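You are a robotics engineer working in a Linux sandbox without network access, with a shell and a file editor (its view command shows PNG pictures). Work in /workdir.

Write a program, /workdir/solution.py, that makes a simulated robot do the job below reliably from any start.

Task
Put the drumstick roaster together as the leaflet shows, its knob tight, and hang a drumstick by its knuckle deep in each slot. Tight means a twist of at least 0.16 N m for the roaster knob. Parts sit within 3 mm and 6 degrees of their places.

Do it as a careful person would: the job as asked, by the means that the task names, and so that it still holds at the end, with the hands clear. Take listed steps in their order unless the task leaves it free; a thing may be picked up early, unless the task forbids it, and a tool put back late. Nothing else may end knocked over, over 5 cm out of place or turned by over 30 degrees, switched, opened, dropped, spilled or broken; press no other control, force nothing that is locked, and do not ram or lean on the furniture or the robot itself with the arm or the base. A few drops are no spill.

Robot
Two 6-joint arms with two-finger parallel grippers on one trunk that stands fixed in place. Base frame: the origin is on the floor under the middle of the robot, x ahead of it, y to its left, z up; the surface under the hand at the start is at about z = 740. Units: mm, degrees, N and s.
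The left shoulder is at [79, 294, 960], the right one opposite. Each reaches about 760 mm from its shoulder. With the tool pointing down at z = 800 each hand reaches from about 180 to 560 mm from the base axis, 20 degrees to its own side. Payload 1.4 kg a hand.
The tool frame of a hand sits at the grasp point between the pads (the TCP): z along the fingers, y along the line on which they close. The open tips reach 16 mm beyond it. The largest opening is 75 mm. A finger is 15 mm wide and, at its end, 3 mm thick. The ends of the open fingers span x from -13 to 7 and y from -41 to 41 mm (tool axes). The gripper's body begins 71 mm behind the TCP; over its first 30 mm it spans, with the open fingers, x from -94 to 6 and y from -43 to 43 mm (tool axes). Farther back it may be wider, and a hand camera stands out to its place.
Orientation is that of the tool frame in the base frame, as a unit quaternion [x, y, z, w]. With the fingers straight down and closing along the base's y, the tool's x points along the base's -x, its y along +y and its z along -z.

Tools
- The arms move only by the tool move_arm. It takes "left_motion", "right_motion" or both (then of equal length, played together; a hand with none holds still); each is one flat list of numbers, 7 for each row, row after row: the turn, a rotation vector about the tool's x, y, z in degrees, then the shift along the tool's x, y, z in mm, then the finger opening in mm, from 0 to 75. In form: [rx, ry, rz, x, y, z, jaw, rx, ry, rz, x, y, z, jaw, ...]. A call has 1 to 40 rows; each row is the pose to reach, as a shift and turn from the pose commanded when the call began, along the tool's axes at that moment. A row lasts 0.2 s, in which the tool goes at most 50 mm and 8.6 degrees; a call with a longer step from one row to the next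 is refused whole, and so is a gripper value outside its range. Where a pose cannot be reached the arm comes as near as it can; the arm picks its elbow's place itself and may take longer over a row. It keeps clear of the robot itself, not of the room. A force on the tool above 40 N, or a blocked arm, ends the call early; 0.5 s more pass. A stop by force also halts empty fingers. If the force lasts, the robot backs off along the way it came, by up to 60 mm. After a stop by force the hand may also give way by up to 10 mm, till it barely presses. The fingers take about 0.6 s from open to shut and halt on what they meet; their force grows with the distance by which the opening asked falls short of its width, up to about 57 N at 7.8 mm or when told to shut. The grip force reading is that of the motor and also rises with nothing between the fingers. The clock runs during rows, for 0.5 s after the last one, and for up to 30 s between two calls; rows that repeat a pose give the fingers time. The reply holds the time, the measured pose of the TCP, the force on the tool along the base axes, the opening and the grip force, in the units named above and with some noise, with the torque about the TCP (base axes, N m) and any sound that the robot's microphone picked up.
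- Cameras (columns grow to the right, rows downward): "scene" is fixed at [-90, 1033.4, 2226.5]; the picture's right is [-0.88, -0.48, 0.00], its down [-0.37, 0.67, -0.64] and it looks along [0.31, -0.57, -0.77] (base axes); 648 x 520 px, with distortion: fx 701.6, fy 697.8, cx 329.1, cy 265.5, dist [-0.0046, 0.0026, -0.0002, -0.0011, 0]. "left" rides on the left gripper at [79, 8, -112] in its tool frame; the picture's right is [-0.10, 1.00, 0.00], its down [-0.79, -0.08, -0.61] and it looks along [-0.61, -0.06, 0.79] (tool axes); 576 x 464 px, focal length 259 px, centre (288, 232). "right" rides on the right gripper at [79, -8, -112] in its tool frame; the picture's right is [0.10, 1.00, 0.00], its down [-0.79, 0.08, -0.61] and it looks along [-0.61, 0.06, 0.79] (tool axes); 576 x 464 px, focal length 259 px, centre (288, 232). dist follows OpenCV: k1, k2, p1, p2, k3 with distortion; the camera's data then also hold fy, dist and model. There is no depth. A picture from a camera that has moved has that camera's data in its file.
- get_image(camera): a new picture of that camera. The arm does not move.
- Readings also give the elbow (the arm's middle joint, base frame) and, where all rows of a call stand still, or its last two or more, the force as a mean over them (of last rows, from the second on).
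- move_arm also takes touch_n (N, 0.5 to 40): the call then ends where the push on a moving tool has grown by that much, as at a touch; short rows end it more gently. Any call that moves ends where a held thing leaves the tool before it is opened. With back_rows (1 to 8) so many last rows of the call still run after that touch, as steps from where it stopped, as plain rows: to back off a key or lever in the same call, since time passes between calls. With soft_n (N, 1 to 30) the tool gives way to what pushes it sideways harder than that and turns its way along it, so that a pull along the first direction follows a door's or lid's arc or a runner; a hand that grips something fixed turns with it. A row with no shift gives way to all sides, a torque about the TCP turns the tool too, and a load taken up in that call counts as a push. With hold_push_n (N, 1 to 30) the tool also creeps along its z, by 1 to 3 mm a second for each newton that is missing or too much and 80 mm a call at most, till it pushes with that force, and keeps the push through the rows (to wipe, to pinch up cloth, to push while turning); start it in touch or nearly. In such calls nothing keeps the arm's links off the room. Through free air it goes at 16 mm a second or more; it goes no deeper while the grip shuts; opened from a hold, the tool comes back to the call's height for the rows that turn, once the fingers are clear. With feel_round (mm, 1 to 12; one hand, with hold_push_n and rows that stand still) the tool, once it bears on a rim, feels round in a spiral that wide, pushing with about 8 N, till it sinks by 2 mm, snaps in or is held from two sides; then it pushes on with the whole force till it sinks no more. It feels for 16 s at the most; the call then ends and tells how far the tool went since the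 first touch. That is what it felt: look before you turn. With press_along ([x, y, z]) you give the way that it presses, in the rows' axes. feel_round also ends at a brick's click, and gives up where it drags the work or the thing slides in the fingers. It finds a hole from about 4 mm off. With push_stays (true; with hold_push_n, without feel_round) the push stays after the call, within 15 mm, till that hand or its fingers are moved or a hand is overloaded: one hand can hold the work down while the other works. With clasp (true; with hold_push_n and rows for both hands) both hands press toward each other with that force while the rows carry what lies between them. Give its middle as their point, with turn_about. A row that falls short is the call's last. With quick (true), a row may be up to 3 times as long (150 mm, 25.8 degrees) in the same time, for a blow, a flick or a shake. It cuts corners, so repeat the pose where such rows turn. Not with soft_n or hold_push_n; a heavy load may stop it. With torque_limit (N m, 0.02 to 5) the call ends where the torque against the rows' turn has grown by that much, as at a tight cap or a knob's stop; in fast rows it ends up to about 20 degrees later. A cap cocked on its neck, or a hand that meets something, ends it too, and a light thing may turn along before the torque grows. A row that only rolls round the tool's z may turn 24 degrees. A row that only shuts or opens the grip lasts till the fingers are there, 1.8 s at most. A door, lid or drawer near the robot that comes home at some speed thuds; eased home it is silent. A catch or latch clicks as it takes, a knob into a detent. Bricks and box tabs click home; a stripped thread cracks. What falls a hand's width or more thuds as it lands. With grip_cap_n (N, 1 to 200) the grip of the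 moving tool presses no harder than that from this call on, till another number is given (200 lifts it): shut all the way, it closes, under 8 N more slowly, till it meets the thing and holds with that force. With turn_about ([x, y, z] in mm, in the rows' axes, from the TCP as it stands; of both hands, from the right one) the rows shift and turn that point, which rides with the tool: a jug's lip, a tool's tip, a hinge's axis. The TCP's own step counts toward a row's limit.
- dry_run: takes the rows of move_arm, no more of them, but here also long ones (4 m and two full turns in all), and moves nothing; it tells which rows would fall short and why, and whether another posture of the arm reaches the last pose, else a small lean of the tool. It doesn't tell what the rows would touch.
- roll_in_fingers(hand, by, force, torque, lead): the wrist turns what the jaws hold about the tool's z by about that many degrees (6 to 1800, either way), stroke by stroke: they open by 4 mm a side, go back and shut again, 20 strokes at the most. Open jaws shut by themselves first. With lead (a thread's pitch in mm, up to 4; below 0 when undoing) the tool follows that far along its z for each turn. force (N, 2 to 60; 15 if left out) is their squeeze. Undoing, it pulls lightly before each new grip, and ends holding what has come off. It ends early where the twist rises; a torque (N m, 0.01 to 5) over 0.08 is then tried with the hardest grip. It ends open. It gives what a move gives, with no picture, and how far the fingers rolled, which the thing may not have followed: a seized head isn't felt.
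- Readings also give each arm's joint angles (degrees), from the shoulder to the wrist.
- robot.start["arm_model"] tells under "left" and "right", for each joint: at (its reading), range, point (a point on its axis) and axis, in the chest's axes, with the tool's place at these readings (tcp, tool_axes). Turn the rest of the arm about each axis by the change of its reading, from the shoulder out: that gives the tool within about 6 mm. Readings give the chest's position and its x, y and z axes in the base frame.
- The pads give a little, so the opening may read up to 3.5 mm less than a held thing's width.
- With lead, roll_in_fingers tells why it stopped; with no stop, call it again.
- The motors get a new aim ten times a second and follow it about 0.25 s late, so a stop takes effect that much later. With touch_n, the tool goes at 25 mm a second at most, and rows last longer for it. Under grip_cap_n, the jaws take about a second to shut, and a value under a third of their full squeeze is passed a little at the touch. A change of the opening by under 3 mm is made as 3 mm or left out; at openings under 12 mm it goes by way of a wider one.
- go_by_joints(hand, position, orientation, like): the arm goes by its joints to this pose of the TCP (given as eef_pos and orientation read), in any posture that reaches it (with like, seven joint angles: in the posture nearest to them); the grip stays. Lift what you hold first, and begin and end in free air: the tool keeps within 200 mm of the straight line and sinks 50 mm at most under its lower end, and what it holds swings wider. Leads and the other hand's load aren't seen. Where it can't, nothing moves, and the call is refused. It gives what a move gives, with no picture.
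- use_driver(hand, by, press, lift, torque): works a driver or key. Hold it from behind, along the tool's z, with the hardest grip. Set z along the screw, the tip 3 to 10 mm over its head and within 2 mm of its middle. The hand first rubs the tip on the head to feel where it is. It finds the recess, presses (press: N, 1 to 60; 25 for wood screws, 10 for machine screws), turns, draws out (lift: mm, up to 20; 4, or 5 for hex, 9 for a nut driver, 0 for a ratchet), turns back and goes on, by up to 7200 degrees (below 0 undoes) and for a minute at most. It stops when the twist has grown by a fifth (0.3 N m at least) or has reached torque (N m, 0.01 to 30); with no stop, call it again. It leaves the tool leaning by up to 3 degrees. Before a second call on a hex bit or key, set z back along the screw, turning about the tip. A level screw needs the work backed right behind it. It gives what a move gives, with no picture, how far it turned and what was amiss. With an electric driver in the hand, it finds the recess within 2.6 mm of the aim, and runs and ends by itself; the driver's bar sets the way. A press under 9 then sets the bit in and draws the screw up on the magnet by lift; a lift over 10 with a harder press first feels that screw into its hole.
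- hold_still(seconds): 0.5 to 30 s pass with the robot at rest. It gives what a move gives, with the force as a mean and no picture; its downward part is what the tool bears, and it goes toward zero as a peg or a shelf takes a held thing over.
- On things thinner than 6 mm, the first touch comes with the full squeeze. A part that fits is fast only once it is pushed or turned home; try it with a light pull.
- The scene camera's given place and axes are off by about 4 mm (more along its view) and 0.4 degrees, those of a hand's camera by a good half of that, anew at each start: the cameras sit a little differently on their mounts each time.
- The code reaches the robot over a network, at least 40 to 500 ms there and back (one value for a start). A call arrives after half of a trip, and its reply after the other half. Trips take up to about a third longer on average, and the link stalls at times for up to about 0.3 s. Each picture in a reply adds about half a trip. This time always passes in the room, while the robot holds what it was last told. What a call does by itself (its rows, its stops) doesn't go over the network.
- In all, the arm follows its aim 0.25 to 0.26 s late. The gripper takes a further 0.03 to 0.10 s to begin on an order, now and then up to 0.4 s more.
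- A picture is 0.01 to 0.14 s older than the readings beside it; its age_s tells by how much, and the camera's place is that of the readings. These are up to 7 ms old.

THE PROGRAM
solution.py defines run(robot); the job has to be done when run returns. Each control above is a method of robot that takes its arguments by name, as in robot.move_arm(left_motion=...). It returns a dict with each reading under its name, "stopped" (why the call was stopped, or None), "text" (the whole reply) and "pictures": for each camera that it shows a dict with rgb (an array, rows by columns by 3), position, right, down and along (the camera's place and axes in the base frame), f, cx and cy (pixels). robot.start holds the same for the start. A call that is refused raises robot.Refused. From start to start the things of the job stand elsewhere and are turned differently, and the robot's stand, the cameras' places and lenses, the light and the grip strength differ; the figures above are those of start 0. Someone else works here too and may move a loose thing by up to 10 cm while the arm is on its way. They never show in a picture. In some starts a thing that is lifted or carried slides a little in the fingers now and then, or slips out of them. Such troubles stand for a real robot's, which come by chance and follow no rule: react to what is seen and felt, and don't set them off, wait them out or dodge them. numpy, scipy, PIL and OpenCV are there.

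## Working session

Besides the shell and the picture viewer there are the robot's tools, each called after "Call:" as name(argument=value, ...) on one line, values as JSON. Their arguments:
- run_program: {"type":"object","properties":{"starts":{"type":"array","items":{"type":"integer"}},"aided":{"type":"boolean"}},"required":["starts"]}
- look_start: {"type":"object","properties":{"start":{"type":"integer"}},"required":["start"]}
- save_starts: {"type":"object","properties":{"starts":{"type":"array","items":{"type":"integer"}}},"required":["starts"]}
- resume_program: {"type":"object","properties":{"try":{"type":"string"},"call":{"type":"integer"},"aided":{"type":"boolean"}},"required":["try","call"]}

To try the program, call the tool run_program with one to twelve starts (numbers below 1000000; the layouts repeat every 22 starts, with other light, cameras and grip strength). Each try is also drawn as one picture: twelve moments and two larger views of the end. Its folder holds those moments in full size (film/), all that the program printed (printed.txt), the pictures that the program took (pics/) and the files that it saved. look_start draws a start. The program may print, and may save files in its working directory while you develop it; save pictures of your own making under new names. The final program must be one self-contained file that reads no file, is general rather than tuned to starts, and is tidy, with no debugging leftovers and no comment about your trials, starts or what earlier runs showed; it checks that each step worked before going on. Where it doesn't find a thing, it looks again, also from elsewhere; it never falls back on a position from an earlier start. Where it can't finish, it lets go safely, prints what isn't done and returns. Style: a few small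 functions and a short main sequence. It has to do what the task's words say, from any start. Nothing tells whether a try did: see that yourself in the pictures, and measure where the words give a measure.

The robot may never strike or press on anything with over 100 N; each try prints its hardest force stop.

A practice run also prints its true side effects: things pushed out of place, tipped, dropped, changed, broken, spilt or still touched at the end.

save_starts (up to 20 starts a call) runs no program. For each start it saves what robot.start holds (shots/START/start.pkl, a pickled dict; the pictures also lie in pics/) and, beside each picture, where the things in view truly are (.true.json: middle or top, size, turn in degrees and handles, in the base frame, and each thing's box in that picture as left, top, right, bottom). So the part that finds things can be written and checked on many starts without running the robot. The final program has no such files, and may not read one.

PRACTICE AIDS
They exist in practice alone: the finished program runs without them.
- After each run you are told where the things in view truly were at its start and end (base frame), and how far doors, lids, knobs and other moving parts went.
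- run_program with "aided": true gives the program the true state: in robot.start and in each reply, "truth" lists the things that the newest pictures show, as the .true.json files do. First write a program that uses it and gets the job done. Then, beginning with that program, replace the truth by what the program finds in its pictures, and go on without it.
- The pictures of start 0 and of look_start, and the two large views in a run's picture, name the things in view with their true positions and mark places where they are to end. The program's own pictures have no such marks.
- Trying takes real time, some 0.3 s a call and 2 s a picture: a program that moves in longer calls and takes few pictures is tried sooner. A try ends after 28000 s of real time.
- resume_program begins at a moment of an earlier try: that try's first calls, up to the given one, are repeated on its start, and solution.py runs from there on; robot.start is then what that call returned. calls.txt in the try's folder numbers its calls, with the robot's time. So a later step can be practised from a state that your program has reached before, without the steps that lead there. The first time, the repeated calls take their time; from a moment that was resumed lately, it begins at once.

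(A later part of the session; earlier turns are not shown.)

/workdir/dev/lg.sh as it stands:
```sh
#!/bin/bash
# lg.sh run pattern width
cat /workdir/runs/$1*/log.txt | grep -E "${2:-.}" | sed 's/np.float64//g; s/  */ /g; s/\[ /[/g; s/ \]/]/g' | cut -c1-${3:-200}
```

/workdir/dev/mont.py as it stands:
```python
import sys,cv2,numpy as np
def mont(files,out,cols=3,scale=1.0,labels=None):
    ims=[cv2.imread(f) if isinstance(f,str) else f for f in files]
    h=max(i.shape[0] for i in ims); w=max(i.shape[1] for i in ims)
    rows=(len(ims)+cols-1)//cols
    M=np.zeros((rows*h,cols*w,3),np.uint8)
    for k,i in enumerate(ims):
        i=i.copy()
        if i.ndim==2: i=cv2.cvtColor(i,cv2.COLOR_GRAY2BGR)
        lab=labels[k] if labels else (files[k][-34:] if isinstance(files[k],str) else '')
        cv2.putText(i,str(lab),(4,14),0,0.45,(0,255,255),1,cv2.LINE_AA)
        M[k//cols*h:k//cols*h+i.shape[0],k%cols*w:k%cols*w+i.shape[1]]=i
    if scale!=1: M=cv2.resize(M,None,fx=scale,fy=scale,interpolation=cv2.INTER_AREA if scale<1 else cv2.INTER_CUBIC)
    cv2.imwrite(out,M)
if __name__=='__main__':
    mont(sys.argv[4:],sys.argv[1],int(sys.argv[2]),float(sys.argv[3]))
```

```bash
cd /workdir; dev/lg.sh 037_start65 'HANG|HUNG|locate|TROUBLE|in slot|true' 190 | sed -n '/^\[933/,$p' | head -30; ls runs/037_start65/snap | tail -8; cat src/i_find.py
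```

```text
[933 2055s 291c] locate slotted wheel 0.6 [0.58 1.37 -1.17 -0.32 -0.25 -0.2]
[933 2055s 291c] true: wheel [419.0, -131.0, 906.0] err [-1.1 -9.18 2.79] tilt 0/1.0 yaw -78/11
[933 2055s 296c] in slot 0 0.65
[933 2055s 309c] TROUBLE no grip will do for the drumstick [('hang_one', 2012), ('fetch', 1535), ('plan', 1426)]
[971 2140s 313c] locate slotted wheel 0.58 [-0.15 0.62 -0.45 0.1 -0.14 -0.18]
[971 2140s 313c] true: wheel [419.0, -131.0, 906.0] err [-1.59 -10.29 3.36] tilt 0/0.9 yaw -78/11
[971 2140s 319c] in slot 0 0.44
[974 2154s 320c] locate drumstick 0.29 [-1.54 -0.58 -1.38 0.08 -1.05 -0.]
[974 2154s 320c] true: stick [501.0, -120.0, 855.0] err [-1.64 -5.57 4.81] tilt 7/0.1 yaw -131/11
[974 2154s 320c] TROUBLE the drumstick isn't where it should be [('hang_deeper', 2028), ('take_hold', 1505), ('locate', 1128), ('check', 1114)]
[1012 2219s 324c] locate slotted wheel 0.58 [0.4 0.99 -1.29 -0.11 0.11 0.26]
[1012 2219s 324c] true: wheel [419.0, -131.0, 906.0] err [-1.1 -9.55 2.7] tilt 0/1.1 yaw -78/11
[1012 2219s 330c] in slot 0 0.5
[1012 2219s 345c] TROUBLE no grip will do for the drumstick [('hang_one', 2012), ('fetch', 1535), ('plan', 1426)]
[1050 2304s 348c] locate slotted wheel 0.59 [0.2 1.08 -0.87 -0.06 -0.04 -0.15]
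[1050 2304s 348c] true: wheel [419.0, -131.0, 906.0] err [-1.15 -9.41 2.99] tilt 0/1.0 yaw -78/11
[1050 2304s 353c] in slot 0 0.6
[1050 2304s 368c] TROUBLE no grip will do for the drumstick [('hang_one', 2012), ('fetch', 1535), ('plan', 1426)]
[1088 2390s 372c] locate slotted wheel 0.6 [0.36 1.4 -1. 0.18 -0.08 -0.]
[1088 2390s 372c] true: wheel [419.0, -131.0, 906.0] err [-1.23 -9.46 2.89] tilt 0/0.9 yaw -78/11
[1088 2390s 378c] in slot 0 0.55
[1088 2390s 392c] TROUBLE no grip will do for the drumstick [('hang_one', 2012), ('fetch', 1535), ('plan', 1426)]
0974_locate.jpg
0974_locate.pkl
1012_locate.jpg
1012_locate.pkl
1050_locate.jpg
1050_locate.pkl
1088_locate.jpg
1088_locate.pkl
# ---------------------------------------------------------------- finding things

def template(shape, sector):
    """Some points and directions of the edges that show from a sector round the shape."""
    if sector not in shape.templates:
        body, eye = Body(shape, np.eye(4)), shape.middle + aim(*np.multiply(sector, 15))[:, 2] * (350 + shape.reach)
        points, directions = body.edges(eye, max(3, shape.reach / 15))
        seen = np.flatnonzero(in_sight(points, eye, [body]))
        seen = seen[np.linspace(0, len(seen) - 1, min(len(seen), 64)).astype(int)]
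        shape.templates[sector] = points[seen], directions[seen]
    return shape.templates[sector]


def match_template(shape, rest, spots, view):
    """For the shape, resting so, at each spot: the summed edge strength and the share of it in view."""
    middles = spots + apply(rest, shape.middle)
    toward = unit(view.eye - middles) @ rest[:3, :3]
    sectors = np.c_[np.arccos(-toward[:, 2]) / RAD, heading(toward.T)] / 15
    sectors[:, 1] *= np.isin(sectors[:, 0].round(), (0, 12), invert=True)
    sectors, sums = sectors.round().astype(int) @ (100, 1) + 50, np.zeros((len(spots), 2))
    live = view.inside(view.project(middles), -shape.reach / 3) & (norm(view.eye - middles, axis=1) < 620 + shape.reach)
    for sector in np.unique(sectors[live]):
        rows = np.flatnonzero(live & (sectors == sector))
        points, directions = template(shape, (sector // 100, sector % 100 - 50))
        points, directions = apply(rest, points), directions @ rest[:3, :3].T
        along = unit((view.slopes(points + spots[rows].mean(0)) @ directions[..., None])[..., 0])
        doubled = np.c_[along[:, 1] ** 2 - along[:, 0] ** 2, -2 * along[:, 0] * along[:, 1]]
        local = np.float32((spots[rows] - view.eye) @ view.pose[:3, :3])[:, None] + np.float32(points @ view.pose[:3, :3])
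        found = lookup(view.field, local[..., :2] * (view.focal / np.maximum(local[..., 2:], 1)) + np.float32(view.centre))
        sums[rows] = np.c_[found[..., :2].reshape(len(rows), -1) @ np.float32(doubled).ravel(), found[..., 2].sum(1)] / len(points)
    return sums * (400 / np.maximum(norm(view.eye - middles, axis=1), 300))[:, None] ** 2


def best_views(views, body, count=5):
    shown = [v for v in views if lookup(v.field, v.project(apply(body.pose, body.shape.skin)))[:, 2].mean() > 0.5]
    return sorted(shown, key=lambda v: norm(v.eye - body.middle))[:count]


def best_of(bodies):
    return max(bodies, key=lambda body: body.support)


def own_spread(body, aside, up, lean, twist):
    """The spread of a pose that may be off sideways and in height, and turned across and about the body's axis."""
    about_middle = np.block([[np.eye(3), cross_matrix(body.middle - body.place) * RAD], [np.zeros((3, 3)), np.eye(3)]])
    return about_middle @ block_diag(np.diag([aside, aside, up]), body.pose[:3, :3] * (lean, lean, twist))


def fit(body, views, scenery, spread, scales=(1,)):
    """Fit a body to the pictures, near the pose that it has.

    `spread` tells how far that may be off; it is widened by the scales till the body is borne out well."""
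    spread, best = own_spread(body, *spread), Body(body.shape, body.pose)
    for scale in scales if views else ():
        guess = Body(body.shape, body.pose)
        search(guess, views, scenery, scale * spread)
        search(guess, views, scenery, scale * spread / 3)
        refine([guess], views, scenery, [(body.pose, scale * spread)])
        guess.support -= 0.015 * (scale - 1)
        best = best_of([best, guess])
        if best.support > 0.55:
            break
    body.pose, body.support = best.pose, best.support
    return body


def evidence(body, views, scenery):
    """The length of the body's edges that the pictures bear out, less that of those that they don't."""
    traces = [Trace(view, body, scenery, 3) for view in views]
    return sum(((t.support() - 0.38) / np.exp(-cdist(t.pixels, t.pixels) ** 2 / 8).sum(1)).sum() for t in traces)


def right_way_round(body, views, scenery):
    """Turn the body end over end if the pictures speak clearly for that."""
    waist = body.shape.skin[norm(body.shape.skin[:, :2], axis=1) > 0.95 * body.shape.radius, 2].mean()
    turned = fit(Body(body.shape, body.pose @ pose(2 * waist * UP, turn((180, 0, 0)))), views, scenery, (2, 2, 2, 1), (1, 2.5))
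    kept = evidence(body, views, scenery)
    if evidence(turned, views, scenery) > kept + 0.1 * abs(kept) + 3:
        body.pose, body.support = turned.pose, turned.support


def borne_out(body, least):
    """Less is asked for the cup: its wall mirrors the table."""
    return body.support > least * (0.75 if body.shape is CUP and least < 0.45 else 1)


def check(body, least=0.42):
    if not borne_out(body, least):
        raise Trouble(f"the {body.shape.name} isn't where it should be")


def locate(cell, body, views, spread, beside=(), least=0.42, others=()):
    """Fit a body near the pose that it has, else farther off or near one of the other poses, and check that it is there."""
    scenery, found = cell.scenery(body) + list(beside), Body(body.shape, body.pose)
    for where, scale, doubt in [(body.pose, scale, 0) for scale in (1, 2.5, 5)] + [(where, 1.3, 0.04) for where in others]:
        guess = fit(Body(body.shape, where), views, scenery, spread, (scale,))
        off_axis = [norm(apply(inverse(guess.pose) @ arm.tool, PAD * UP)[:2]) for arm in cell.arms if arm.held is body]
        guess.support -= doubt + 0.012 * max(sum(off_axis) - 5, 0)
        found = best_of([found, guess])
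        if found.support > 0.55:
            break
    log('locate', body.shape.name, found.support, difference(body.pose, found.pose)); snap('locate', views, [found], cell, but=[body]); tell(found)
    check(found, least)
    body.pose, body.support = found.pose, found.support


def standing(period=1, step=1, height=0):
    return pose(UP * height, spin(np.arange(0, period, step)))


def lying(foot, top, length, step, period=360):
    """Poses of a thing on its side, with its axis this high at its foot and its top."""
    axes = aim(90 + np.arcsin((top - foot) / length) / RAD, np.arange(0, period, step), 180)
    return pose(UP * foot - axes[:, :, 2] * (length / 2, length / 2, 0), axes)


def overturned(shape):
    return standing(height=shape.height) @ pose(axes=turn((180, 0, 0)))


# How each thing usually rests, and how else it may.
RESTS = {PAN: [standing(180, 20)],
         WHEEL: [standing(90, 5, 12), standing(90, 5)],
         DRUMSTICK: [lying(29, 14, 122, 10), lying(22, 36, 122, 10), lying(55, 14, 122, 10), lying(60, 55, 122, 10)],
         TRAY: [standing(180, 3)],
         LEAFLET: [standing(360, 4)[np.r_[-8:9]]],
         HOLDER: [standing(90, 8)],
         KNOB: [standing(), overturned(KNOB), lying(18.6, 18.6, 26, 15)],
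         TUBE: [standing(), lying(15.5, 15.5, 70, 8, 180)],
         CUP: [standing(), overturned(CUP), lying(28, 28, 32, 12)],
         LID: [standing(), overturned(LID), lying(22, 7.5, 21, 12)],
         POST: [np.vstack([standing(90, 18), standing(90, 18, 8)]), lying(18, 7, 181, 4)]}
# The order in which things are looked for; those of one group may be taken for each other.
GROUPS = [PAN], [WHEEL], [DRUMSTICK], [TRAY], [LEAFLET], [HOLDER], [KNOB, TUBE, CUP, LID, POST]


class Scan:
    """Pictures of the whole table, with maps of where things stand out from it."""
    LOW, SIZE, STEP = np.array([180, -880]), (250, 510), 3

    def __init__(self, views):
        self.views, self.maps = views, {}
        self.cells = np.indices(self.SIZE).reshape(2, -1).T
        self.spots = np.c_[self.LOW + self.STEP * self.cells, np.full(len(self.cells), TABLE)]
        self.bare = cv2.morphologyEx(np.uint8(self.share(0, 3) < 0.4), cv2.MORPH_OPEN, np.ones((7, 7))) > 0
        self.top = Outline(cv2.boxPoints(cv2.minAreaRect(np.float32(self.spots[self.bare.ravel(), :2]))))

    def share(self, height, channel):
        """For each spot, at this height: the share of the views in which that channel of the field is set."""
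        key = 4 * round(height / 4), channel
        if key not in self.maps:
            free, marked = sum(lookup(v.field, v.project(self.spots + UP * key[0]))[:, [2, channel]] for v in self.views).T
            self.maps[key] = np.where(free > 0.5, marked / np.maximum(free, 0.5), np.nan).reshape(self.SIZE)
        return self.maps[key]

    def clear_of(self, bodies):
        """A map of the spots that these bodies don't cover."""
        clear = np.ones(self.SIZE, np.uint8)
        for body in bodies:
            cells = (apply(body.pose, body.shape.skin)[:, :2] - self.LOW) / self.STEP
            hull = cv2.convexHull(np.int32(cells[:, ::-1]))
            cv2.polylines(cv2.fillConvexPoly(clear, hull, 0), [hull], True, 0, 3)
        return clear > 0

    def around(self, point, radius):
        return (norm((self.spots - point)[:, :2], axis=1) < radius).reshape(self.SIZE)

    def at(self, image, points):
        cells = ((points[..., :2] - self.LOW) / self.STEP).round().astype(int)
        return image[tuple(np.clip(cells, 0, np.subtract(self.SIZE, 1)).T)].T

    def candidates(self, shape, rests, area, count):
        """The poses in the area at which the shape best matches the pictures, each well apart from the others."""
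        stride, found = 1 if shape.small and shape is not DRUMSTICK else 2, []
        spots = self.spots[(self.cells % stride == 0).all(1) & area.ravel() & (self.top.distance(self.spots[:, :2]) < 0)]
        shares = {DRUMSTICK: (0.15, 0.35, 0.55), LEAFLET: (0.05,)}.get(shape, (0.15, 0.5, 0.95))
        for rest in rests:
            busy = spots
            for point in apply(rest, np.outer(shares, UP * shape.height)):
                busy = busy[self.at(area & (self.share(point[2], 4 if shape is DRUMSTICK else 3) > 0.55), busy + point)]
            strength, shown = sum(match_template(shape, rest, busy, v) for v in self.views).T
            scores = strength / (shown + 0.2)
            found += [(scores[k], moved(rest, busy[k])) for k in np.argsort(-scores)[:150]]
        poses, middles = [], np.zeros((0, 6))
        for _, where in sorted(found, key=lambda f: -f[0]):
            ends = apply(where, [(0, 0, 0), UP * shape.height]).ravel()
            if len(poses) < count and np.all(norm(middles - ends, axis=1) > 0.3 * shape.reach + 6):
                poses.append(where)
                middles = np.vstack([middles, ends])
        return poses

    def find(self, shape, rests, area, known, count):
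        """Bodies of this shape, fitted to the pictures."""
        rolls = (0, 90) if shape is PAN else (0, 30, 60) if shape is POST and tilt(rests[0]) > 5 else (0,)
        return [self.refit(Body(shape, where @ pose(axes=spin(roll))), known)
                for where in self.candidates(shape, rests, area, count) for roll in rolls]

    def refit(self, body, known):
        """Fit the body to the pictures; it counts against a small one if it floats, or lies within another."""
        shape, views, scenery = body.shape, best_views(self.views, body), [b for b in known if b is not body]
        lean = 3 if tilt(body.pose) % 175 > 5 or shape is DRUMSTICK else 2 if shape is WHEEL else 0.4
        fit(body, views, scenery, (4, 5 if shape is PAN else 2.5, lean, 2 if shape in (TRAY, LEAFLET, WHEEL) else 7), (1, 1.8))
        if shape in (CUP, LID, KNOB) and body.support > 0.38:
            right_way_round(body, views, scenery)
        if shape.small:
            body.support -= 0.01 * max(abs(gaps_to(scenery, apply(body.pose, shape.skin), 0)) - 6, 0)
        return body


STATIONS = np.array([(48, 300, 250, 8, 0, 0), (42, 380, 260, 32, -35, 0), (22, 250, 270, 0, 0, -30), (12, 370, 250, 30, 30, 10),
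                     (-8, 270, 250, 4, 0, 30), (-12, 380, 270, 36, -25, -15), (-38, 300, 250, 6, 0, -15),
                     (-42, 400, 250, 30, 30, 10), (-48, 420, 280, 40, -10, 25)])
UNSEEN = Body(Shape("unseen", 1000, 190, block((230, -900, 0), (900, 900, 185))), pose(TABLE * UP))


def survey(cell):
    """Pictures of the whole table from well above it, each time from somewhat different places."""
    known, views, swing = cell.things, [], (0, 6, -6)[cell.surveys % 3]
    cell.surveys += 1
    for arm in cell.arms:
        cell.go(arm, parked(arm))
    cell.things = known + [UNSEEN]
    try:
        for arm in cell.arms:
            for where in STATIONS[2 if arm is cell.left else 0:]:
                cell.go(arm, station(arm, where[0] + swing, *where[1:]))
                views.append(arm.look())
            cell.go(arm, parked(arm))
    finally:
        cell.things = known
    return views


def guesses(cell, scan, shape, stage):
    """Where a thing may be: at stage 0 as it usually rests, at 1 resting otherwise, at 2 on top of other things."""
    covers = [b for b in cell.things if (b.shape.small if stage == 2 else b.shape is not {DRUMSTICK: TRAY, POST: HOLDER}.get(shape))]
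    area, found = scan.clear_of(covers), []
    if shape is TRAY and cell.all(DRUMSTICK) and stage == 0:
        area = scan.around(np.median([body.middle for body in cell.all(DRUMSTICK)], axis=0), 60)
    for rests in (RESTS[shape][:1], RESTS[shape][1:], RESTS[shape])[stage]:
        for height in (3, 15) if stage == 2 and shape.small else (0,):
            found += scan.find(shape, moved(rests, height * UP), area, cell.things, 2 * cell.missing(shape) + 1 + 2 * shape.small)
    return found


def take_stock(cell, scan, groups, doubtful=()):
    """Look in the scan for those of these things that aren't known; the guesses that are borne out best are taken."""
    for shapes in groups:
        found = [body for body in doubtful if body.shape in shapes]
        for stage, least in enumerate((0.56, 0.5, 0.42) if shapes[0].radius < 100 else (0.45, 0.45, 0.42)):
            found += [body for shape in shapes if cell.missing(shape) for body in guesses(cell, scan, shape, stage)]
            for body in sorted(found, key=lambda body: -body.support):
                if cell.missing(body.shape) and borne_out(body, least) and not any(coincide(body, other) for other in cell.things):
                    cell.things.append(body)


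def coincide(body, other):
    return body.shape.small and other.shape.small and norm(body.middle - other.middle) < max(body.shape.radius, other.shape.radius)


def level_frame(cell, views):
    """Shift and tilt the arms' frame so that the things found stand on the table's top."""
    feet = np.array([b.place for b in cell.things if b.shape in (PAN, HOLDER, TRAY, CUP, LID, TUBE, KNOB) and tilt(b.pose) < 5])
    if not len(feet):
        raise Trouble("nothing is to be seen on the table")
    middle = feet.mean(0)
    terms, heights, weights = np.c_[feet[:, :2] - middle[:2], np.ones(len(feet))], feet[:, 2] - TABLE, np.ones(len(feet))
    for _ in range(5):
        plane = np.linalg.solve(terms.T * weights @ terms + np.diag([100 ** 2, 100 ** 2, 0]), terms.T * weights @ heights)
        weights = 1 / (1 + (heights - terms @ plane) ** 2)
    change = pose(middle - UP * plane[2], turn(np.array([-plane[1], plane[0], 0]) / RAD)) @ pose(-middle)
    for body in cell.things:
        body.pose = change @ body.pose
    for arm in cell.arms:
        arm.chain.frame = change @ arm.chain.frame
    for view in views:
        view.from_readings()


def get_bearings(cell):
    """Calibrate the arms and find the things on the table."""
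    views = survey(cell)
    for arm in cell.arms:
        calibrate_mount([view for view in views if view.chain is arm.chain])
    calibrate(views)
    for groups in (GROUPS[:1], GROUPS[:-1], GROUPS):
        take_stock(cell, Scan(views), groups)
        level_frame(cell, views)
    cell.scan, cell.built = Scan(views), cell.all(PAN)
    cell.things += [Body(REST, pose((*wheel.place[:2], TABLE))) for wheel in cell.all(WHEEL) if wheel.place[2] > TABLE + 5]
    log('FOUND', *[f"{b.shape.name[-4:]} {b.support:.2f}" for b in cell.things])
```

```bash
cd /workdir; cat src/c_parts.py src/f_fit.py src/l_build.py; sed -n 1,60p src/m_knob.py
```

```text
# ---------------------------------------------------------------- the things of the job

SLOTS = 8


def wheel_outline():
    half = [(59.7, 7.5), (81.3, 7.5), (86.2, 11.8), (84.1, 22.5)]
    slot = [(x, -y) for x, y in half[::-1]] + half + [87 * level(22.5)[:2]]
    return np.vstack([np.array(slot) @ turn(UP * 45 * k)[:2, :2].T for k in range(8)])


PAN = Shape("roaster pan", 130, 36,
            Turned([(-9, 0), (98, 0), (105, 20), (100, 20), (93, 4), (-9, 4)]),
            Prism(square(24, 42, 116), 14, 19), Prism(square(24, 42, -116), 14, 19), Frame(27.2, 19.2, 4, 35))
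POST = Shape("roaster post", 17, 181, Prism(square(14.85), 0, 164.2),
             Turned([(-9, 28.2), (17, 28.2), (17, 32), (-9, 32)]),
             Turned([(-9, 160), (3.4, 160), (3.4, 181), (-9, 181)]), mass=0.27)
CUP = Shape("smoke cup", 28, 32, Turned(
    [(11.5, 0), (28, 0), (28, 32), (24.9, 32), (24.9, 19), (14.9, 19), (14.9, 23.5), (11.5, 23.5)]), mass=0.12)
LID = Shape("smoke cup lid", 29, 21, Turned(
    [(11.5, 0), (24.6, 0), (24.6, 6.5), (29, 6.5), (29, 9), (17, 9), (17, 21), (11.5, 21)]), mass=0.06)
TUBE = Shape("spacer tube", 15.5, 70, Turned([(11.55, 0), (15.45, 0), (15.45, 70), (11.55, 70)]), mass=0.1)
WHEEL = Shape("slotted wheel", 87, 18, Prism(wheel_outline(), 0, 4), Frame(31.7, 16.3, 4, 18), mass=0.45)
KNOB = Shape("roaster knob", 19, 26, Turned(
    [(-9, 0), (12.7, 0), (12.7, 8.2), (18.6, 8.2), (18.7, 20), (14.5, 23.2), (9, 25.3), (4, 26), (-9, 26)]), mass=0.02)
DRUMSTICK = Shape("drumstick", 22.5, 122, Turned(
    [(-9, 0), (4, 0.3), (12, 3), (17.2, 9), (21, 18), (22.3, 28), (22.3, 38), (19.3, 52), (14, 66), (8.9, 78), (6.7, 86),
     (6, 100), (6.9, 102.2), (9.8, 105), (11.6, 108.4), (11.9, 112), (10.8, 115.8), (8.5, 118.8), (5, 121), (-9, 122)]), mass=0.1)
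HOLDER = Shape("post holder", 64, 38, Prism(square(90), 0, 8), Frame(42.7, 19.5, 8, 38))
REST = Shape("wheel rest", 57, 12, Turned([(-9, 0), (55, 0), (55, 11), (-9, 11)]))
TRAY = Shape("tray", 209, 12, Frame(300, 290, 0, 12, 290 / 300))
LEAFLET = Shape("leaflet", 225, 260, Hull(
    [(x, y, z) for y in (-200, 200) for x, z in ((-98, 0), (58, 260), (100, 0))], [(0, 1), (3, 4), (0, 3), (1, 4)]))
TRUNK = Body(Shape("trunk", 600, 900, block((-200, -500, 0), (150, 500, 170)), block((-200, -130, 0), (120, 130, 900))),
             pose(TABLE * UP))

# Cuts through a finger from its tip back: z, its thickness, and the x of its edge away from the camera.
FINGER = np.array([(14.1, 2.2, -6.8), (-0.4, 5.3, -17.9), (-15.9, 8.6, -28.5), (-34, 16.9, -39.2), (-51.4, 23.7, -52), (-66, 24, -85)])


def finger_corners(side, opening, cuts=FINGER):
    """For each cut: the finger's corners on its pad, then those on its back."""
    return np.array([[(x, side * (opening / 2 + y), z) for y in (0, thick) for x in (6.45, far)] for z, thick, far in cuts])


def gripper(opening):
    fingers = [finger_corners(side, opening) for side in (1, -1)]
    return Shape("gripper", 130, 16, *[Hull(f[:3].reshape(-1, 3), [(2, 10), (1, 5), (5, 9)]) for f in fingers],
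                 *[Hull(f[2:5].reshape(-1, 3), [(2, 6), (6, 10), (1, 5)]) for f in fingers],
                 *[Hull(f[4:].reshape(-1, 3)) for f in fingers],
                 block((-94, -50, -101), (9, 50, -60)), block((-80, -45, -200), (0, 45, -101)), bottom=-200)


def hand_balls(opening):
    """Rows of centre and radius that outline the hand with its camera, in the tool's frame."""
    heights = np.r_[15.5, 10:-70:-9]
    cuts = np.c_[heights, *[np.interp(-heights, -FINGER[:, 0], FINGER[:, k]) for k in (1, 2)]]
    corners = np.array([finger_corners(side, opening, cuts) for side in (1, -1)]).reshape(-1, 2, 3)
    fingers = np.linspace(corners[:, 0], corners[:, 1], 4).reshape(-1, 3)
    rail = np.array(list(itertools.product(np.linspace(-86, -2, 6), np.linspace(-40, 40, 5), (-75, -93), [8])))
    rest = [(-44, 0, -125, 36), (-44, 0, -165, 36), (85, 0, -120, 23), (15, 0, -135, 14), (35, 0, -130, 14), (55, 0, -125, 14)]
    return np.vstack([np.c_[fingers, np.zeros(len(fingers))], rail, rest])


COARSE_HAND = np.array([(-5, 0, -12, 52), (-42, 0, -75, 75), (-44, 0, -150, 45), (75, 0, -120, 35), (20, 0, -130, 20)])


# ---------------------------------------------------------------- fitting shapes to pictures

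VIEW_SPREAD = np.repeat([0.5, 0.1], 3)
HUES = np.array([(0.75, 0, -0.75), (0.85, 0, -0.6), (0.9, -0.9, 0), (0.65, 0.2, -0.15)])   # how meat, and last bone, stand out
DICE = np.random.default_rng(1)


class Trace:
    """The edges that a view should show of a body, and the contrast found across each."""
    STEP = 0.5

    def __init__(self, view, body, scenery, reach):
        points, directions = body.edges(view.eye, max(1.5, 3 * norm(view.eye - body.middle) / view.focal))
        keep = view.inside(view.project(points))
        if body.shape.name != "fingers":
            keep[keep] = in_sight(points[keep], view.eye, [body, view.hand] + [b for b in scenery if b is not body])
        self.view, self.points = view, points[keep]
        self.pixels, slopes = view.project(self.points), view.slopes(self.points)
        along = unit((slopes @ directions[keep, :, None])[..., 0])
        self.normals = along[:, ::-1] * (1, -1)
        across = self.normals[:, None] @ slopes
        self.by_body = twist_slopes(across, self.points - body.place)[:, 0]
        self.by_view = -twist_slopes(across, self.points - view.eye)[:, 0]
        self.offsets = np.arange(-reach, reach + 0.1, self.STEP)
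        wider = np.arange(-reach - 0.5, reach + 0.6, self.STEP)[:, None]
        strip = self.pixels[:, None] + wider * self.normals[:, None]
        colours = sum(lookup(view.logs, strip + shift * along[:, None]) for shift in (-1.3, 0, 1.3)) / 3
        change = colours[:, 2:] - colours[:, :-2]
        if body.shape is DRUMSTICK:
            inward = np.subtract(*(body.distance(self.points + k * unit(across[:, 0])) for k in (-1.5, 1.5)))
            rises = change @ HUES.T * np.sign(inward)[:, None, None]
            rises[(self.points - body.place) @ body.pose[:3, 2] < 86, :, -1] = 0
            self.contrast, fineness = rises.max(2, initial=0), view.focal / norm(view.eye - body.middle)
            self.leeway, self.weight = max(1.1, 0.8 * fineness), min(0.2 / fineness ** 2, 1)
        else:
            off_table = maximum_filter(view.tints(colours[:, 1:-1])[0], (1, 9)) if len(colours) else 0
            self.contrast = np.hypot(change.mean(2), 0.7 * change.std(2)) * np.clip(off_table / 0.1 - 0.4, 0.1, 1)
            self.leeway, self.weight = 0.7, 1
        self.strength = self.contrast ** 2 / (self.contrast ** 2 + 0.035 ** 2)

    def nearest(self, expected, width):
        """The offset and the strength of the best edge near each expected offset."""
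        inner, rows = self.contrast[:, 1:-1], np.arange(len(self.contrast))
        peaks = (inner >= self.contrast[:, :-2]) & (inner > self.contrast[:, 2:])
        worth = peaks * np.sqrt(inner) * np.exp(-0.5 * ((self.offsets[1:-1] - expected[:, None]) / width) ** 2)
        best = worth.argmax(1) + 1
        before, top, after = (self.contrast[rows, best + k] for k in (-1, 0, 1))
        fine = np.clip((after - before) / np.maximum(4 * top - 2 * (before + after), 1e-6), -0.5, 0.5)
        return self.offsets[best] + fine * self.STEP, self.strength[rows, best] * peaks.any(1)

    def support(self):
        """For each point, how well an edge in the picture bears it out."""
        offset, strength = self.nearest(np.zeros(len(self.points)), 1)
        return strength * np.exp(-0.5 * (offset / self.leeway) ** 2)


def search(body, views, scenery, spread):
    """Move the body, within the spread (a 6 x 6 root), to where its edges meet the most contrast."""
    nearest = min(norm(v.eye - body.middle) / v.focal for v in views)
    wander = norm(spread[:3], 2) + norm(spread[3:], 2) * RAD * body.shape.reach
    traces = [Trace(v, body, scenery, int(np.clip(2.5 * wander / nearest, 4, 40))) for v in views]
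    slopes = np.vstack([t.by_body for t in traces]) @ spread / Trace.STEP
    if len(slopes) < 10:
        return
    some = DICE.permutation(len(slopes))[:400]
    strength, slopes = np.vstack([np.sqrt(t.strength * np.minimum(t.contrast / 0.15, 1)) for t in traces])[some], slopes[some]
    width, size = strength.shape[1], max(np.median(norm(slopes, axis=1)), 1)
    tries = np.vstack([np.zeros(6), DICE.normal(size=(3000, 6)) * 1.2])
    for blur in np.geomspace(max(size / 4, 1.5), 1, 5):
        table = gaussian_filter1d(strength, blur) - 0.7 * gaussian_filter1d(strength, 4 * blur + 4)
        table[:, [0, -1]] = 0
        index = np.clip(np.float32(tries) @ np.float32(slopes.T) + width / 2, 0, width - 1).astype(np.int32)
        scores = table.ravel()[index + np.arange(len(slopes)) * width].mean(1) - 0.002 * (tries ** 2).sum(1)
        best = tries[np.argsort(-scores)[:30]]
        shape = np.linalg.cholesky(np.linalg.inv(slopes.T @ slopes / len(slopes) / blur ** 2 + 4 * np.eye(6)))
        tries = np.vstack([best, np.repeat(best, 40, 0) + 0.6 * DICE.normal(size=(1200, 6)) @ shape.T])
    change = spread @ best[0]
    body.pose = moved(body.pose, change[:3], change[3:])


def refine(bodies, views, scenery, priors):
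    """Fit the bodies, and a small own error of each view, to the edges nearest to them."""
    origins, count = [v.pose for v in views], len(bodies)
    things, means = [*bodies, *views], [mean for mean, _ in priors] + origins
    trust = block_diag(*[np.linalg.inv(root @ root.T) for _, root in priors], *[np.diag(v.spread ** -2.0) for v in views])
    for widths in ((2, 1.6, 1.3), (1.2, 1, 0.9, 0.8)):
        traces, slopes = [], []
        for (i, body), (j, view) in itertools.product(enumerate(bodies), enumerate(views, count)):
            traces.append(Trace(view, body, scenery + bodies, 5))
            slopes.append(np.zeros((len(traces[-1].points), 6 * len(things))))
            slopes[-1][:, 6 * i:6 * i + 6], slopes[-1][:, 6 * j:6 * j + 6] = traces[-1].by_body, traces[-1].by_view
        state = np.concatenate([difference(mean, thing.pose) for mean, thing in zip(means, things)])
        change, stacked = np.zeros(len(state)), np.vstack(slopes)
        worth = np.concatenate([np.full(len(t.points), t.weight) for t in traces])
        for width in widths:
            offsets, strengths = np.hstack([t.nearest(s @ change, width) for t, s in zip(traces, slopes)])
            weights = worth * strengths / (1 + ((offsets - stacked @ change) / (0.5 * width)) ** 2) ** 2
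            stiffness = stacked.T * weights @ stacked + trust
            change = np.linalg.solve(stiffness, stacked.T * weights @ offsets - trust @ state)
        for thing, step in zip(things, change.reshape(-1, 6)):
            thing.pose = moved(thing.pose, step[:3], step[3:])
    for body in bodies:
        support = np.concatenate([Trace(v, body, scenery + bodies, 3).support() for v in views])
        body.support = support.sum() / (len(support) + 10)
    for view, origin in zip(views, origins):
        view.fitted, view.pose = view.pose, origin


def calibrate_mount(views):
    """Work out where a camera sits on its hand, from the fingers in its pictures."""
    chain, shifts = views[0].chain, []
    for view in views:
        hand, root = view.hand, np.diag([1.9, 1.9, 1.9, 0.1, 0.1, 0.1])
        fingers = Body(Shape("fingers", 60, 16, *hand.shape.solids[:4], bottom=-50), hand.pose)
        search(fingers, [view], [], root)
        refine([fingers], [view], [], [(hand.pose, root)])
        seen = inverse(fingers.pose) @ view.fitted
        shifts.append((inverse(chain.mount) @ seen)[:3, 3])
    chain.errors[18:21] = chain.expected[18:21] = np.median(shifts, axis=0)
    chain.spreads[18:21] = 0.4


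# ---------------------------------------------------------------- putting the roaster together

# For each part: the part that it goes in or on, and its height in that one's frame when it
# is over it, when it enters, and when it is home.
SEATS = {POST: (PAN, 36, 35, 7.5), CUP: (POST, 181, 164, 32), LID: (POST, 181, 164, 58),
         TUBE: (POST, 181, 164, 79.2), WHEEL: (POST, 181, 164, 149.3), KNOB: (WHEEL, 31.7, 31.7, 25.3)}


def look_with_both(cell, arm, bodies, spreads):
    """Fit these bodies to a picture from each hand; the other arm's camera is the fixed one."""
    views, other = [arm.look(), cell.other(arm).look()], cell.other(arm)
    scenery, priors = cell.scenery(*bodies) + [arm.hand, other.hand], [(b.pose, s) for b, s in zip(bodies, spreads)]
    views[0].spread, views[1].spread = 3 * VIEW_SPREAD, VIEW_SPREAD / 10
    for body, spread in zip(bodies, spreads):
        search(body, views, scenery + bodies, spread)
    refine(bodies, views, scenery, priors)
    log('both', [(b.shape.name[-5:], round(float(b.support), 2)) for b in bodies], *[difference(p[0], b.pose) for p, b in zip(priors, bodies)], 'view', difference(views[0].pose, views[0].fitted)[:3])
    snap('both', views, bodies, cell, None, 80); tell(*bodies)
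    if arm.held:
        arm.hold = inverse(arm.tool) @ arm.held.pose


def base_spread(base):
    return np.diag([1.5, 1.5, 1, 0.2, 0.2, 1] if base.shape is PAN else [1.5, 1.5, 1, 0.5, 0.5, 2])


def work_down(arm, start, end, radius):
    """Lower the tool with a shiver, circling ever wider, so that what it holds finds its way."""
    count = int(norm(difference(start, end)[:3]) / 1.2) + 1
    shares = np.linspace(0, 1, count)
    tools = moved(between(start, end, shares), level(40 * np.arange(count)) * radius * shares[:, None])
    arm.shiver(arm.solve(np.vstack([tools, [end] * 3])), np.r_[np.full(count, 2.2), 1.7, 1.2, 0])


def seated(part, base):
    where = inverse(base.pose) @ part.pose
    return norm(where[:2, 3]) < 6 and abs(where[2, 3] - SEATS[part.shape][3]) < 4 and tilt(where) < 5


def fit_part(cell, shape):
    """Bring a part to its seat."""
    below, over, enters, home = SEATS[shape]
    part, base = cell.the(shape), cell.the(below)
    goal, rise, drops = base.pose @ pose(home * UP), over + 20 - home, DROPS if shape in (CUP, LID, TUBE) else (0,)
    now = apply(inverse(base.pose), part.place)
    arm = fetch(cell, part, best_grips(cell, part, goal, rise, drops)[0], over + 20 - now[2] if norm(now[:2]) < 8 else 40)
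    seat = inverse(base.pose) @ best_way(cell, arm, goal, rise, drops)

    def tool_at(height):
        return base.pose @ pose(height * UP, seat[:3, :3]) @ inverse(arm.hold)

    mouth, hover, low = apply(base.pose, enters * UP), tool_at(over + 20), tool_at(seat[2, 3])
    cell.go(arm, moved(hover, unit((arm.chain.base - mouth) * (1, 1, 0)) * (shape.radius + 15)))
    stops = arm.solve(np.array([hover, low, low @ pose(-BACK * UP)]))
    watch(cell, cell.other(arm), mouth, arm.chain.camera(hover)[:3, 3] - mouth, stops)
    feel_hold(cell, arm)
    look_with_both(cell, arm, [part, base], [own_spread(part, 1.5, 1.5, 1, 1), base_spread(base)])
    check(base, 0.3)
    arm.settle(tool_at(over + 14), within=(2, 3))
    with way_back(arm):
        thread_on(cell, arm, base, tool_at)
        arm.slide(tool_at(seat[2, 3] - 2), pace=8)
        log('down', seat[2, 3] - home, difference(tool_at(seat[2, 3]), arm.tool))
    release(arm)
    part.pose = base.pose @ pose(home * UP, seat[:3, :3])
    look_with_both(cell, arm, [part, base], [own_spread(part, 1, 4, 1.5, 2), base_spread(base)])
    log('SEAT', difference(base.pose @ pose(home * UP, seat[:3, :3]), part.pose))
    check(part)
    if not seated(part, base):
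        raise Trouble(f"the {shape.name} isn't home")
    cell.built.append(part)
    checkpoint(cell, 'done ' + shape.name)


def thread_on(cell, arm, base, tool_at):
    """Line the held part up with the one below, and lower it till it has entered."""
    part, (_, over, enters, home) = arm.held, SEATS[arm.held.shape]
    inside = max(enters - 14, home - 3)
    for attempt in range(5):
        look_with_both(cell, arm, [part, base], [own_spread(part, 1, 1, 1, 1), base_spread(base) / 2])
        check(part)
        check(base, 0.3)
        arm.settle(tool_at(enters + 8))
        work_down(arm, tool_at(enters + 8), tool_at(inside), 2 + attempt)
        log('entered', difference(tool_at(inside), arm.tool))
        if difference(tool_at(inside), arm.tool)[2] < 6.5:
            return
        arm.settle(tool_at(over + 14), within=(2, 3))
    raise Trouble(f"the {part.shape.name} won't go on")


# ---------------------------------------------------------------- drawing the pan near, tightening the knob

HANDY = 370    # the distance from a shoulder at which the arm gets all round the wheel


def rim_grips(pan):
    """Poses of the tool for pinching the pan's rim, clear of its handles, and the heading of each."""
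    around = np.array([a for a in range(0, 360, 5) if abs(wrap(a, 180)) > 24])
    around, pitch, roll = np.array(list(itertools.product(around + heading(pan.pose[:, 0]), (20, 28), (90, -90)))).T
    axes = aim(pitch, around + 180, roll)
    return pose(pan.place + 101.3 * level(around) + 16.5 * UP - PAD * axes[..., 2], axes), around


def plan_draw(cell, arm, pan):
    """A grip on the rim and a straight pull that bring the pan nearer to the arm, or None."""
    def miss(places):
        return np.maximum(norm((places - arm.chain.base)[..., :2], axis=-1) - HANDY, 0)

    shifts = np.arange(0, 240, 10)[:, None] * level(np.arange(0, 360, 5))[:, None]
    rim = apply(pan.pose, PAN.skin[norm(PAN.skin[:, :2], axis=1) > 101][::3])
    gaps = gaps_to(cell.scenery(*cell.built), rim + shifts[:, :, None], 0, table=False)
    inside = -cell.scan.top.distance((pan.place + shifts)[..., :2].reshape(-1, 2)).reshape(gaps.shape)
    free = (gaps >= min(15, gaps[0, 0] - 2)) & (inside > 110)
    shifts = shifts[np.logical_and.accumulate(free, axis=1)]
    gains = miss(pan.place) - miss(pan.place + shifts) - 0.1 * norm(shifts, axis=1)
    tools, around = rim_grips(pan)
    for shift in shifts[np.argsort(-gains)][:min((gains > 20).sum(), 100)]:
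        askew = abs(wrap(around - heading(shift)))
        ends = np.stack([tools, moved(tools, shift)])[:, askew < 20]
        angles = arm.chain.solve(np.concatenate([ends, ends @ pose(-BACK * UP)]))
        joints = joint_room(angles - arm.chain.errors[:6]).min(0)
        if len(joints) and joints.max() > 4:
            best = (np.minimum(joints, 12) - askew[askew < 20] / 2 - 99 * (joints <= 4)).argmax()
            if cell.room(arm, angles[:, best], ajar(PAN), cell.built).min() > 0:
                return ends[0, best], shift
    return None


def carry_along(parts, change):
    for part in parts:
        part.pose = change @ part.pose


def find_top(cell, views, spread=(2, 1.5, 1, 4), beside=(), least=0.42):
    """Find the wheel, or the post before the wheel is on, and with it the other parts; both have some play in the pan."""
    top, held = [part for part in cell.built if part.shape in (POST, WHEEL)][-1], [arm.held for arm in cell.arms]
    before, (pan, *riders) = top.pose, [b for b in [*cell.built, *hanging(cell).values()] if b not in (top, *held)]
    locate(cell, top, views, spread, beside, least, before @ pose(axes=spin([5, -5, 10, -10])))
    carry_along(riders, top.pose @ inverse(before))
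    pan.pose = moved(pan.pose, top.place - before[:3, 3])


def sight_roaster(cell, arm):
    """Find the roaster again, near where it is thought to be."""
    pan, before = cell.the(PAN), cell.the(PAN).pose
    for camera in (arm, cell.other(arm)):
        watch(cell, camera, cell.the(WHEEL).place, least=280)
    views = [arm.look(), cell.other(arm).look()]
    locate(cell, pan, views, (6, 1.5, 0.3, 5))
    carry_along(cell.built[1:], pan.pose @ inverse(before))
```

View /workdir/runs/037_start65/snap/0974_locate.jpg

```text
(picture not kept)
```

```bash
cd /workdir; ls runs/037_start65/cp_*; cat dev/env.py; cat dev/t55.py | head -30; ls runs/037_start65/film | head -20
```

```text
runs/037_start65/cp_1012.pkl
runs/037_start65/cp_1050.pkl
runs/037_start65/cp_108.pkl
runs/037_start65/cp_1088.pkl
runs/037_start65/cp_141.pkl
runs/037_start65/cp_173.pkl
runs/037_start65/cp_206.pkl
runs/037_start65/cp_226.pkl
runs/037_start65/cp_264.pkl
runs/037_start65/cp_294.pkl
runs/037_start65/cp_320.pkl
runs/037_start65/cp_358.pkl
runs/037_start65/cp_378.pkl
runs/037_start65/cp_38.pkl
runs/037_start65/cp_461.pkl
runs/037_start65/cp_507.pkl
runs/037_start65/cp_553.pkl
runs/037_start65/cp_599.pkl
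runs/037_start65/cp_646.pkl
runs/037_start65/cp_694.pkl
runs/037_start65/cp_742.pkl
runs/037_start65/cp_75.pkl
runs/037_start65/cp_786.pkl
runs/037_start65/cp_830.pkl
runs/037_start65/cp_895.pkl
runs/037_start65/cp_933.pkl
runs/037_start65/cp_971.pkl
runs/037_start65/cp_974.pkl
import sys,pickle,glob,json,time,os
exec(compile(''.join(open(f).read() for f in sorted(glob.glob('/workdir/src/*.py'))+['/workdir/dev/tail.py']),'/tmp/all.py','exec'))
open('/tmp/all.py','w').write(''.join(open(f).read() for f in sorted(glob.glob('/workdir/src/*.py'))+['/workdir/dev/tail.py']))
sys.path.insert(0,'/workdir/dev')
from mont import mont
_LOG=sys.stdout
Chain.frame=np.eye(4)
load=_load; dump=_dump
def truth(s):
    T={}
    for k in (s%22,s%22+22):
      for f in glob.glob(f'/workdir/shots/{k}/pics/*.true.json'):
        for t in json.load(open(f))['things']: T[(t['name'],tuple(t['centre']))]=t
    return list(T.values())
def root(*a): return np.diag(np.array(a,float))
class Mock:
    class Refused(Exception): pass
    def __init__(s,n):
        s.start=pickle.load(open(f'/workdir/shots/{n}/start.pkl','rb')); s.T={k:read_pose(s.start,k) for k in('left','right')}; s.w={'left':75,'right':75}; s.t=0; s.n=0; s.pics=0
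        s.ch={k:Chain(s.start,k) for k in s.T}
    def reply(s):
        r={'stopped':None,'text':'','time':s.t}
        for k,T in s.T.items(): r.update({k+'_eef_pos':T[:3,3],k+'_orientation':Rotation.from_matrix(T[:3,:3]).as_quat(),k+'_grip_width':s.w[k],k+'_wrist_force':[0,0,0],k+'_torque':[0,0,0],k+'_gripper_force':0})
        return r
    def move_arm(s,**k):
        s.n+=1
        for side in s.T:
            if side+'_motion' in k:
                R=np.array(k[side+'_motion']).reshape(-1,7); P=pose(R[:,3:6],turn(R[:,:3])); Q=np.concatenate([np.eye(4)[None],P]); D=inverse(Q[:-1])@Q[1:]
                assert len(R)<=40 and norm(D[:,:3,3],axis=1).max()<=50 and norm(turn_vector(D),axis=1).max()<=8.6,(norm(D[:,:3,3],axis=1).max(),norm(turn_vector(D),axis=1).max())
                s.T[side]=s.T[side]@P[-1]; s.w[side]=R[-1,6]; s.t+=len(R)*.2+.8
        return s.reply()
    def get_image(s,camera):
        s.pics+=1; C=s.T[camera]@s.ch[camera].mount
        return {'text':'','pictures':{camera:{**s.start['pictures'][camera],'position':C[:3,3],'right':C[:3,0],'down':C[:3,1],'along':C[:3,2]}}}
def near(views,p,n=3): 
    vs=[v for v in views if v.inside(v.project(p),20) and in_sight(p[None],v.eye,[v.hand])[0]]
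    return sorted(vs,key=lambda v:norm(v.eye-p))[:n]
def defaults(f):
    import inspect; return {k:v.default for k,v in inspect.signature(f).parameters.items()}
NAMES={'roaster pan':PAN,'roaster post':POST,'smoke cup':CUP,'smoke cup lid':LID,'spacer tube':TUBE,'slotted wheel':WHEEL,'roaster knob':KNOB,'post holder':HOLDER,'sheet pan':TRAY}
def true_bodies(s):
    return {NAMES[t['name']]:Body(NAMES[t['name']],pose((*t['centre'][:2],t['foot_top_z'][0]),spin(t['yaw']))) for t in truth(s) if t['name'] in NAMES and t['tilt']<2}
def records(run):
    f=open(glob.glob(f'/workdir/runs/{run}*/rec.pkl')[0],'rb'); out=[]
    while True:
        try: out.append(pickle.load(f))
        except EOFError: return out
def joint_log(run,side='right'):
    R=records(run); st=R[0][2]; ch=Chain(st,side); cmd=read_pose(st,side); q0=ch.solve(cmd); out=[]
    for n,(name,k,r) in enumerate(R):
        if name=='move_arm' and side+'_motion' in k:
            M=np.array(k[side+'_motion']).reshape(-1,7); P=cmd@pose(M[:,3:6],turn(M[:,:3])); cmd=P[-1]; q=ch.solve(read_pose(r,side))
            out.append((n,ch.solve(P),q0,q,r)); q0=q
    return out
from env import *
import env,resource,tracemalloc
G=env.__dict__
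class Replay:
    class Refused(Exception): pass
    def __init__(s,d):
        s.f=open(d+'/rec.pkl','rb'); s.start=pickle.load(s.f)[2]
    def __getattr__(s,name):
        def call(**k):
            n,_,r=pickle.load(s.f); assert n==name,(n,name); return r
        return call
def spy(name,owner=None):
    f=G[name] if owner is None else getattr(owner,name)
    def g(*a,**k):
        b=resource.getrusage(0).ru_maxrss//1000; t=time.process_time(); r=f(*a,**k); c=resource.getrusage(0).ru_maxrss//1000
        if c>b+10 or time.process_time()-t>3: print(name,b,'->',c,round(time.process_time()-t,1),[x.name for x in a if isinstance(x,Shape)])
        return r
    if owner is None: G[name]=g
    else: setattr(owner,name,g)
for n in('survey','calibrate_mount','calibrate','take_stock','level_frame'): spy(n)
spy('candidates',Scan); spy('__init__',Scan); spy('refit',Scan)
cell=Cell(Replay('/workdir/runs/036_start65')); [let_go(cell,a) for a in cell.arms]; get_bearings(cell)
00_0s.png
01_53s.png
02_131s.png
03_215s.png
04_340s.png
05_554s.png
06_860s.png
07_1067s.png
08_1316s.png
09_1627s.png
10_2008s.png
11_2418s.png
```

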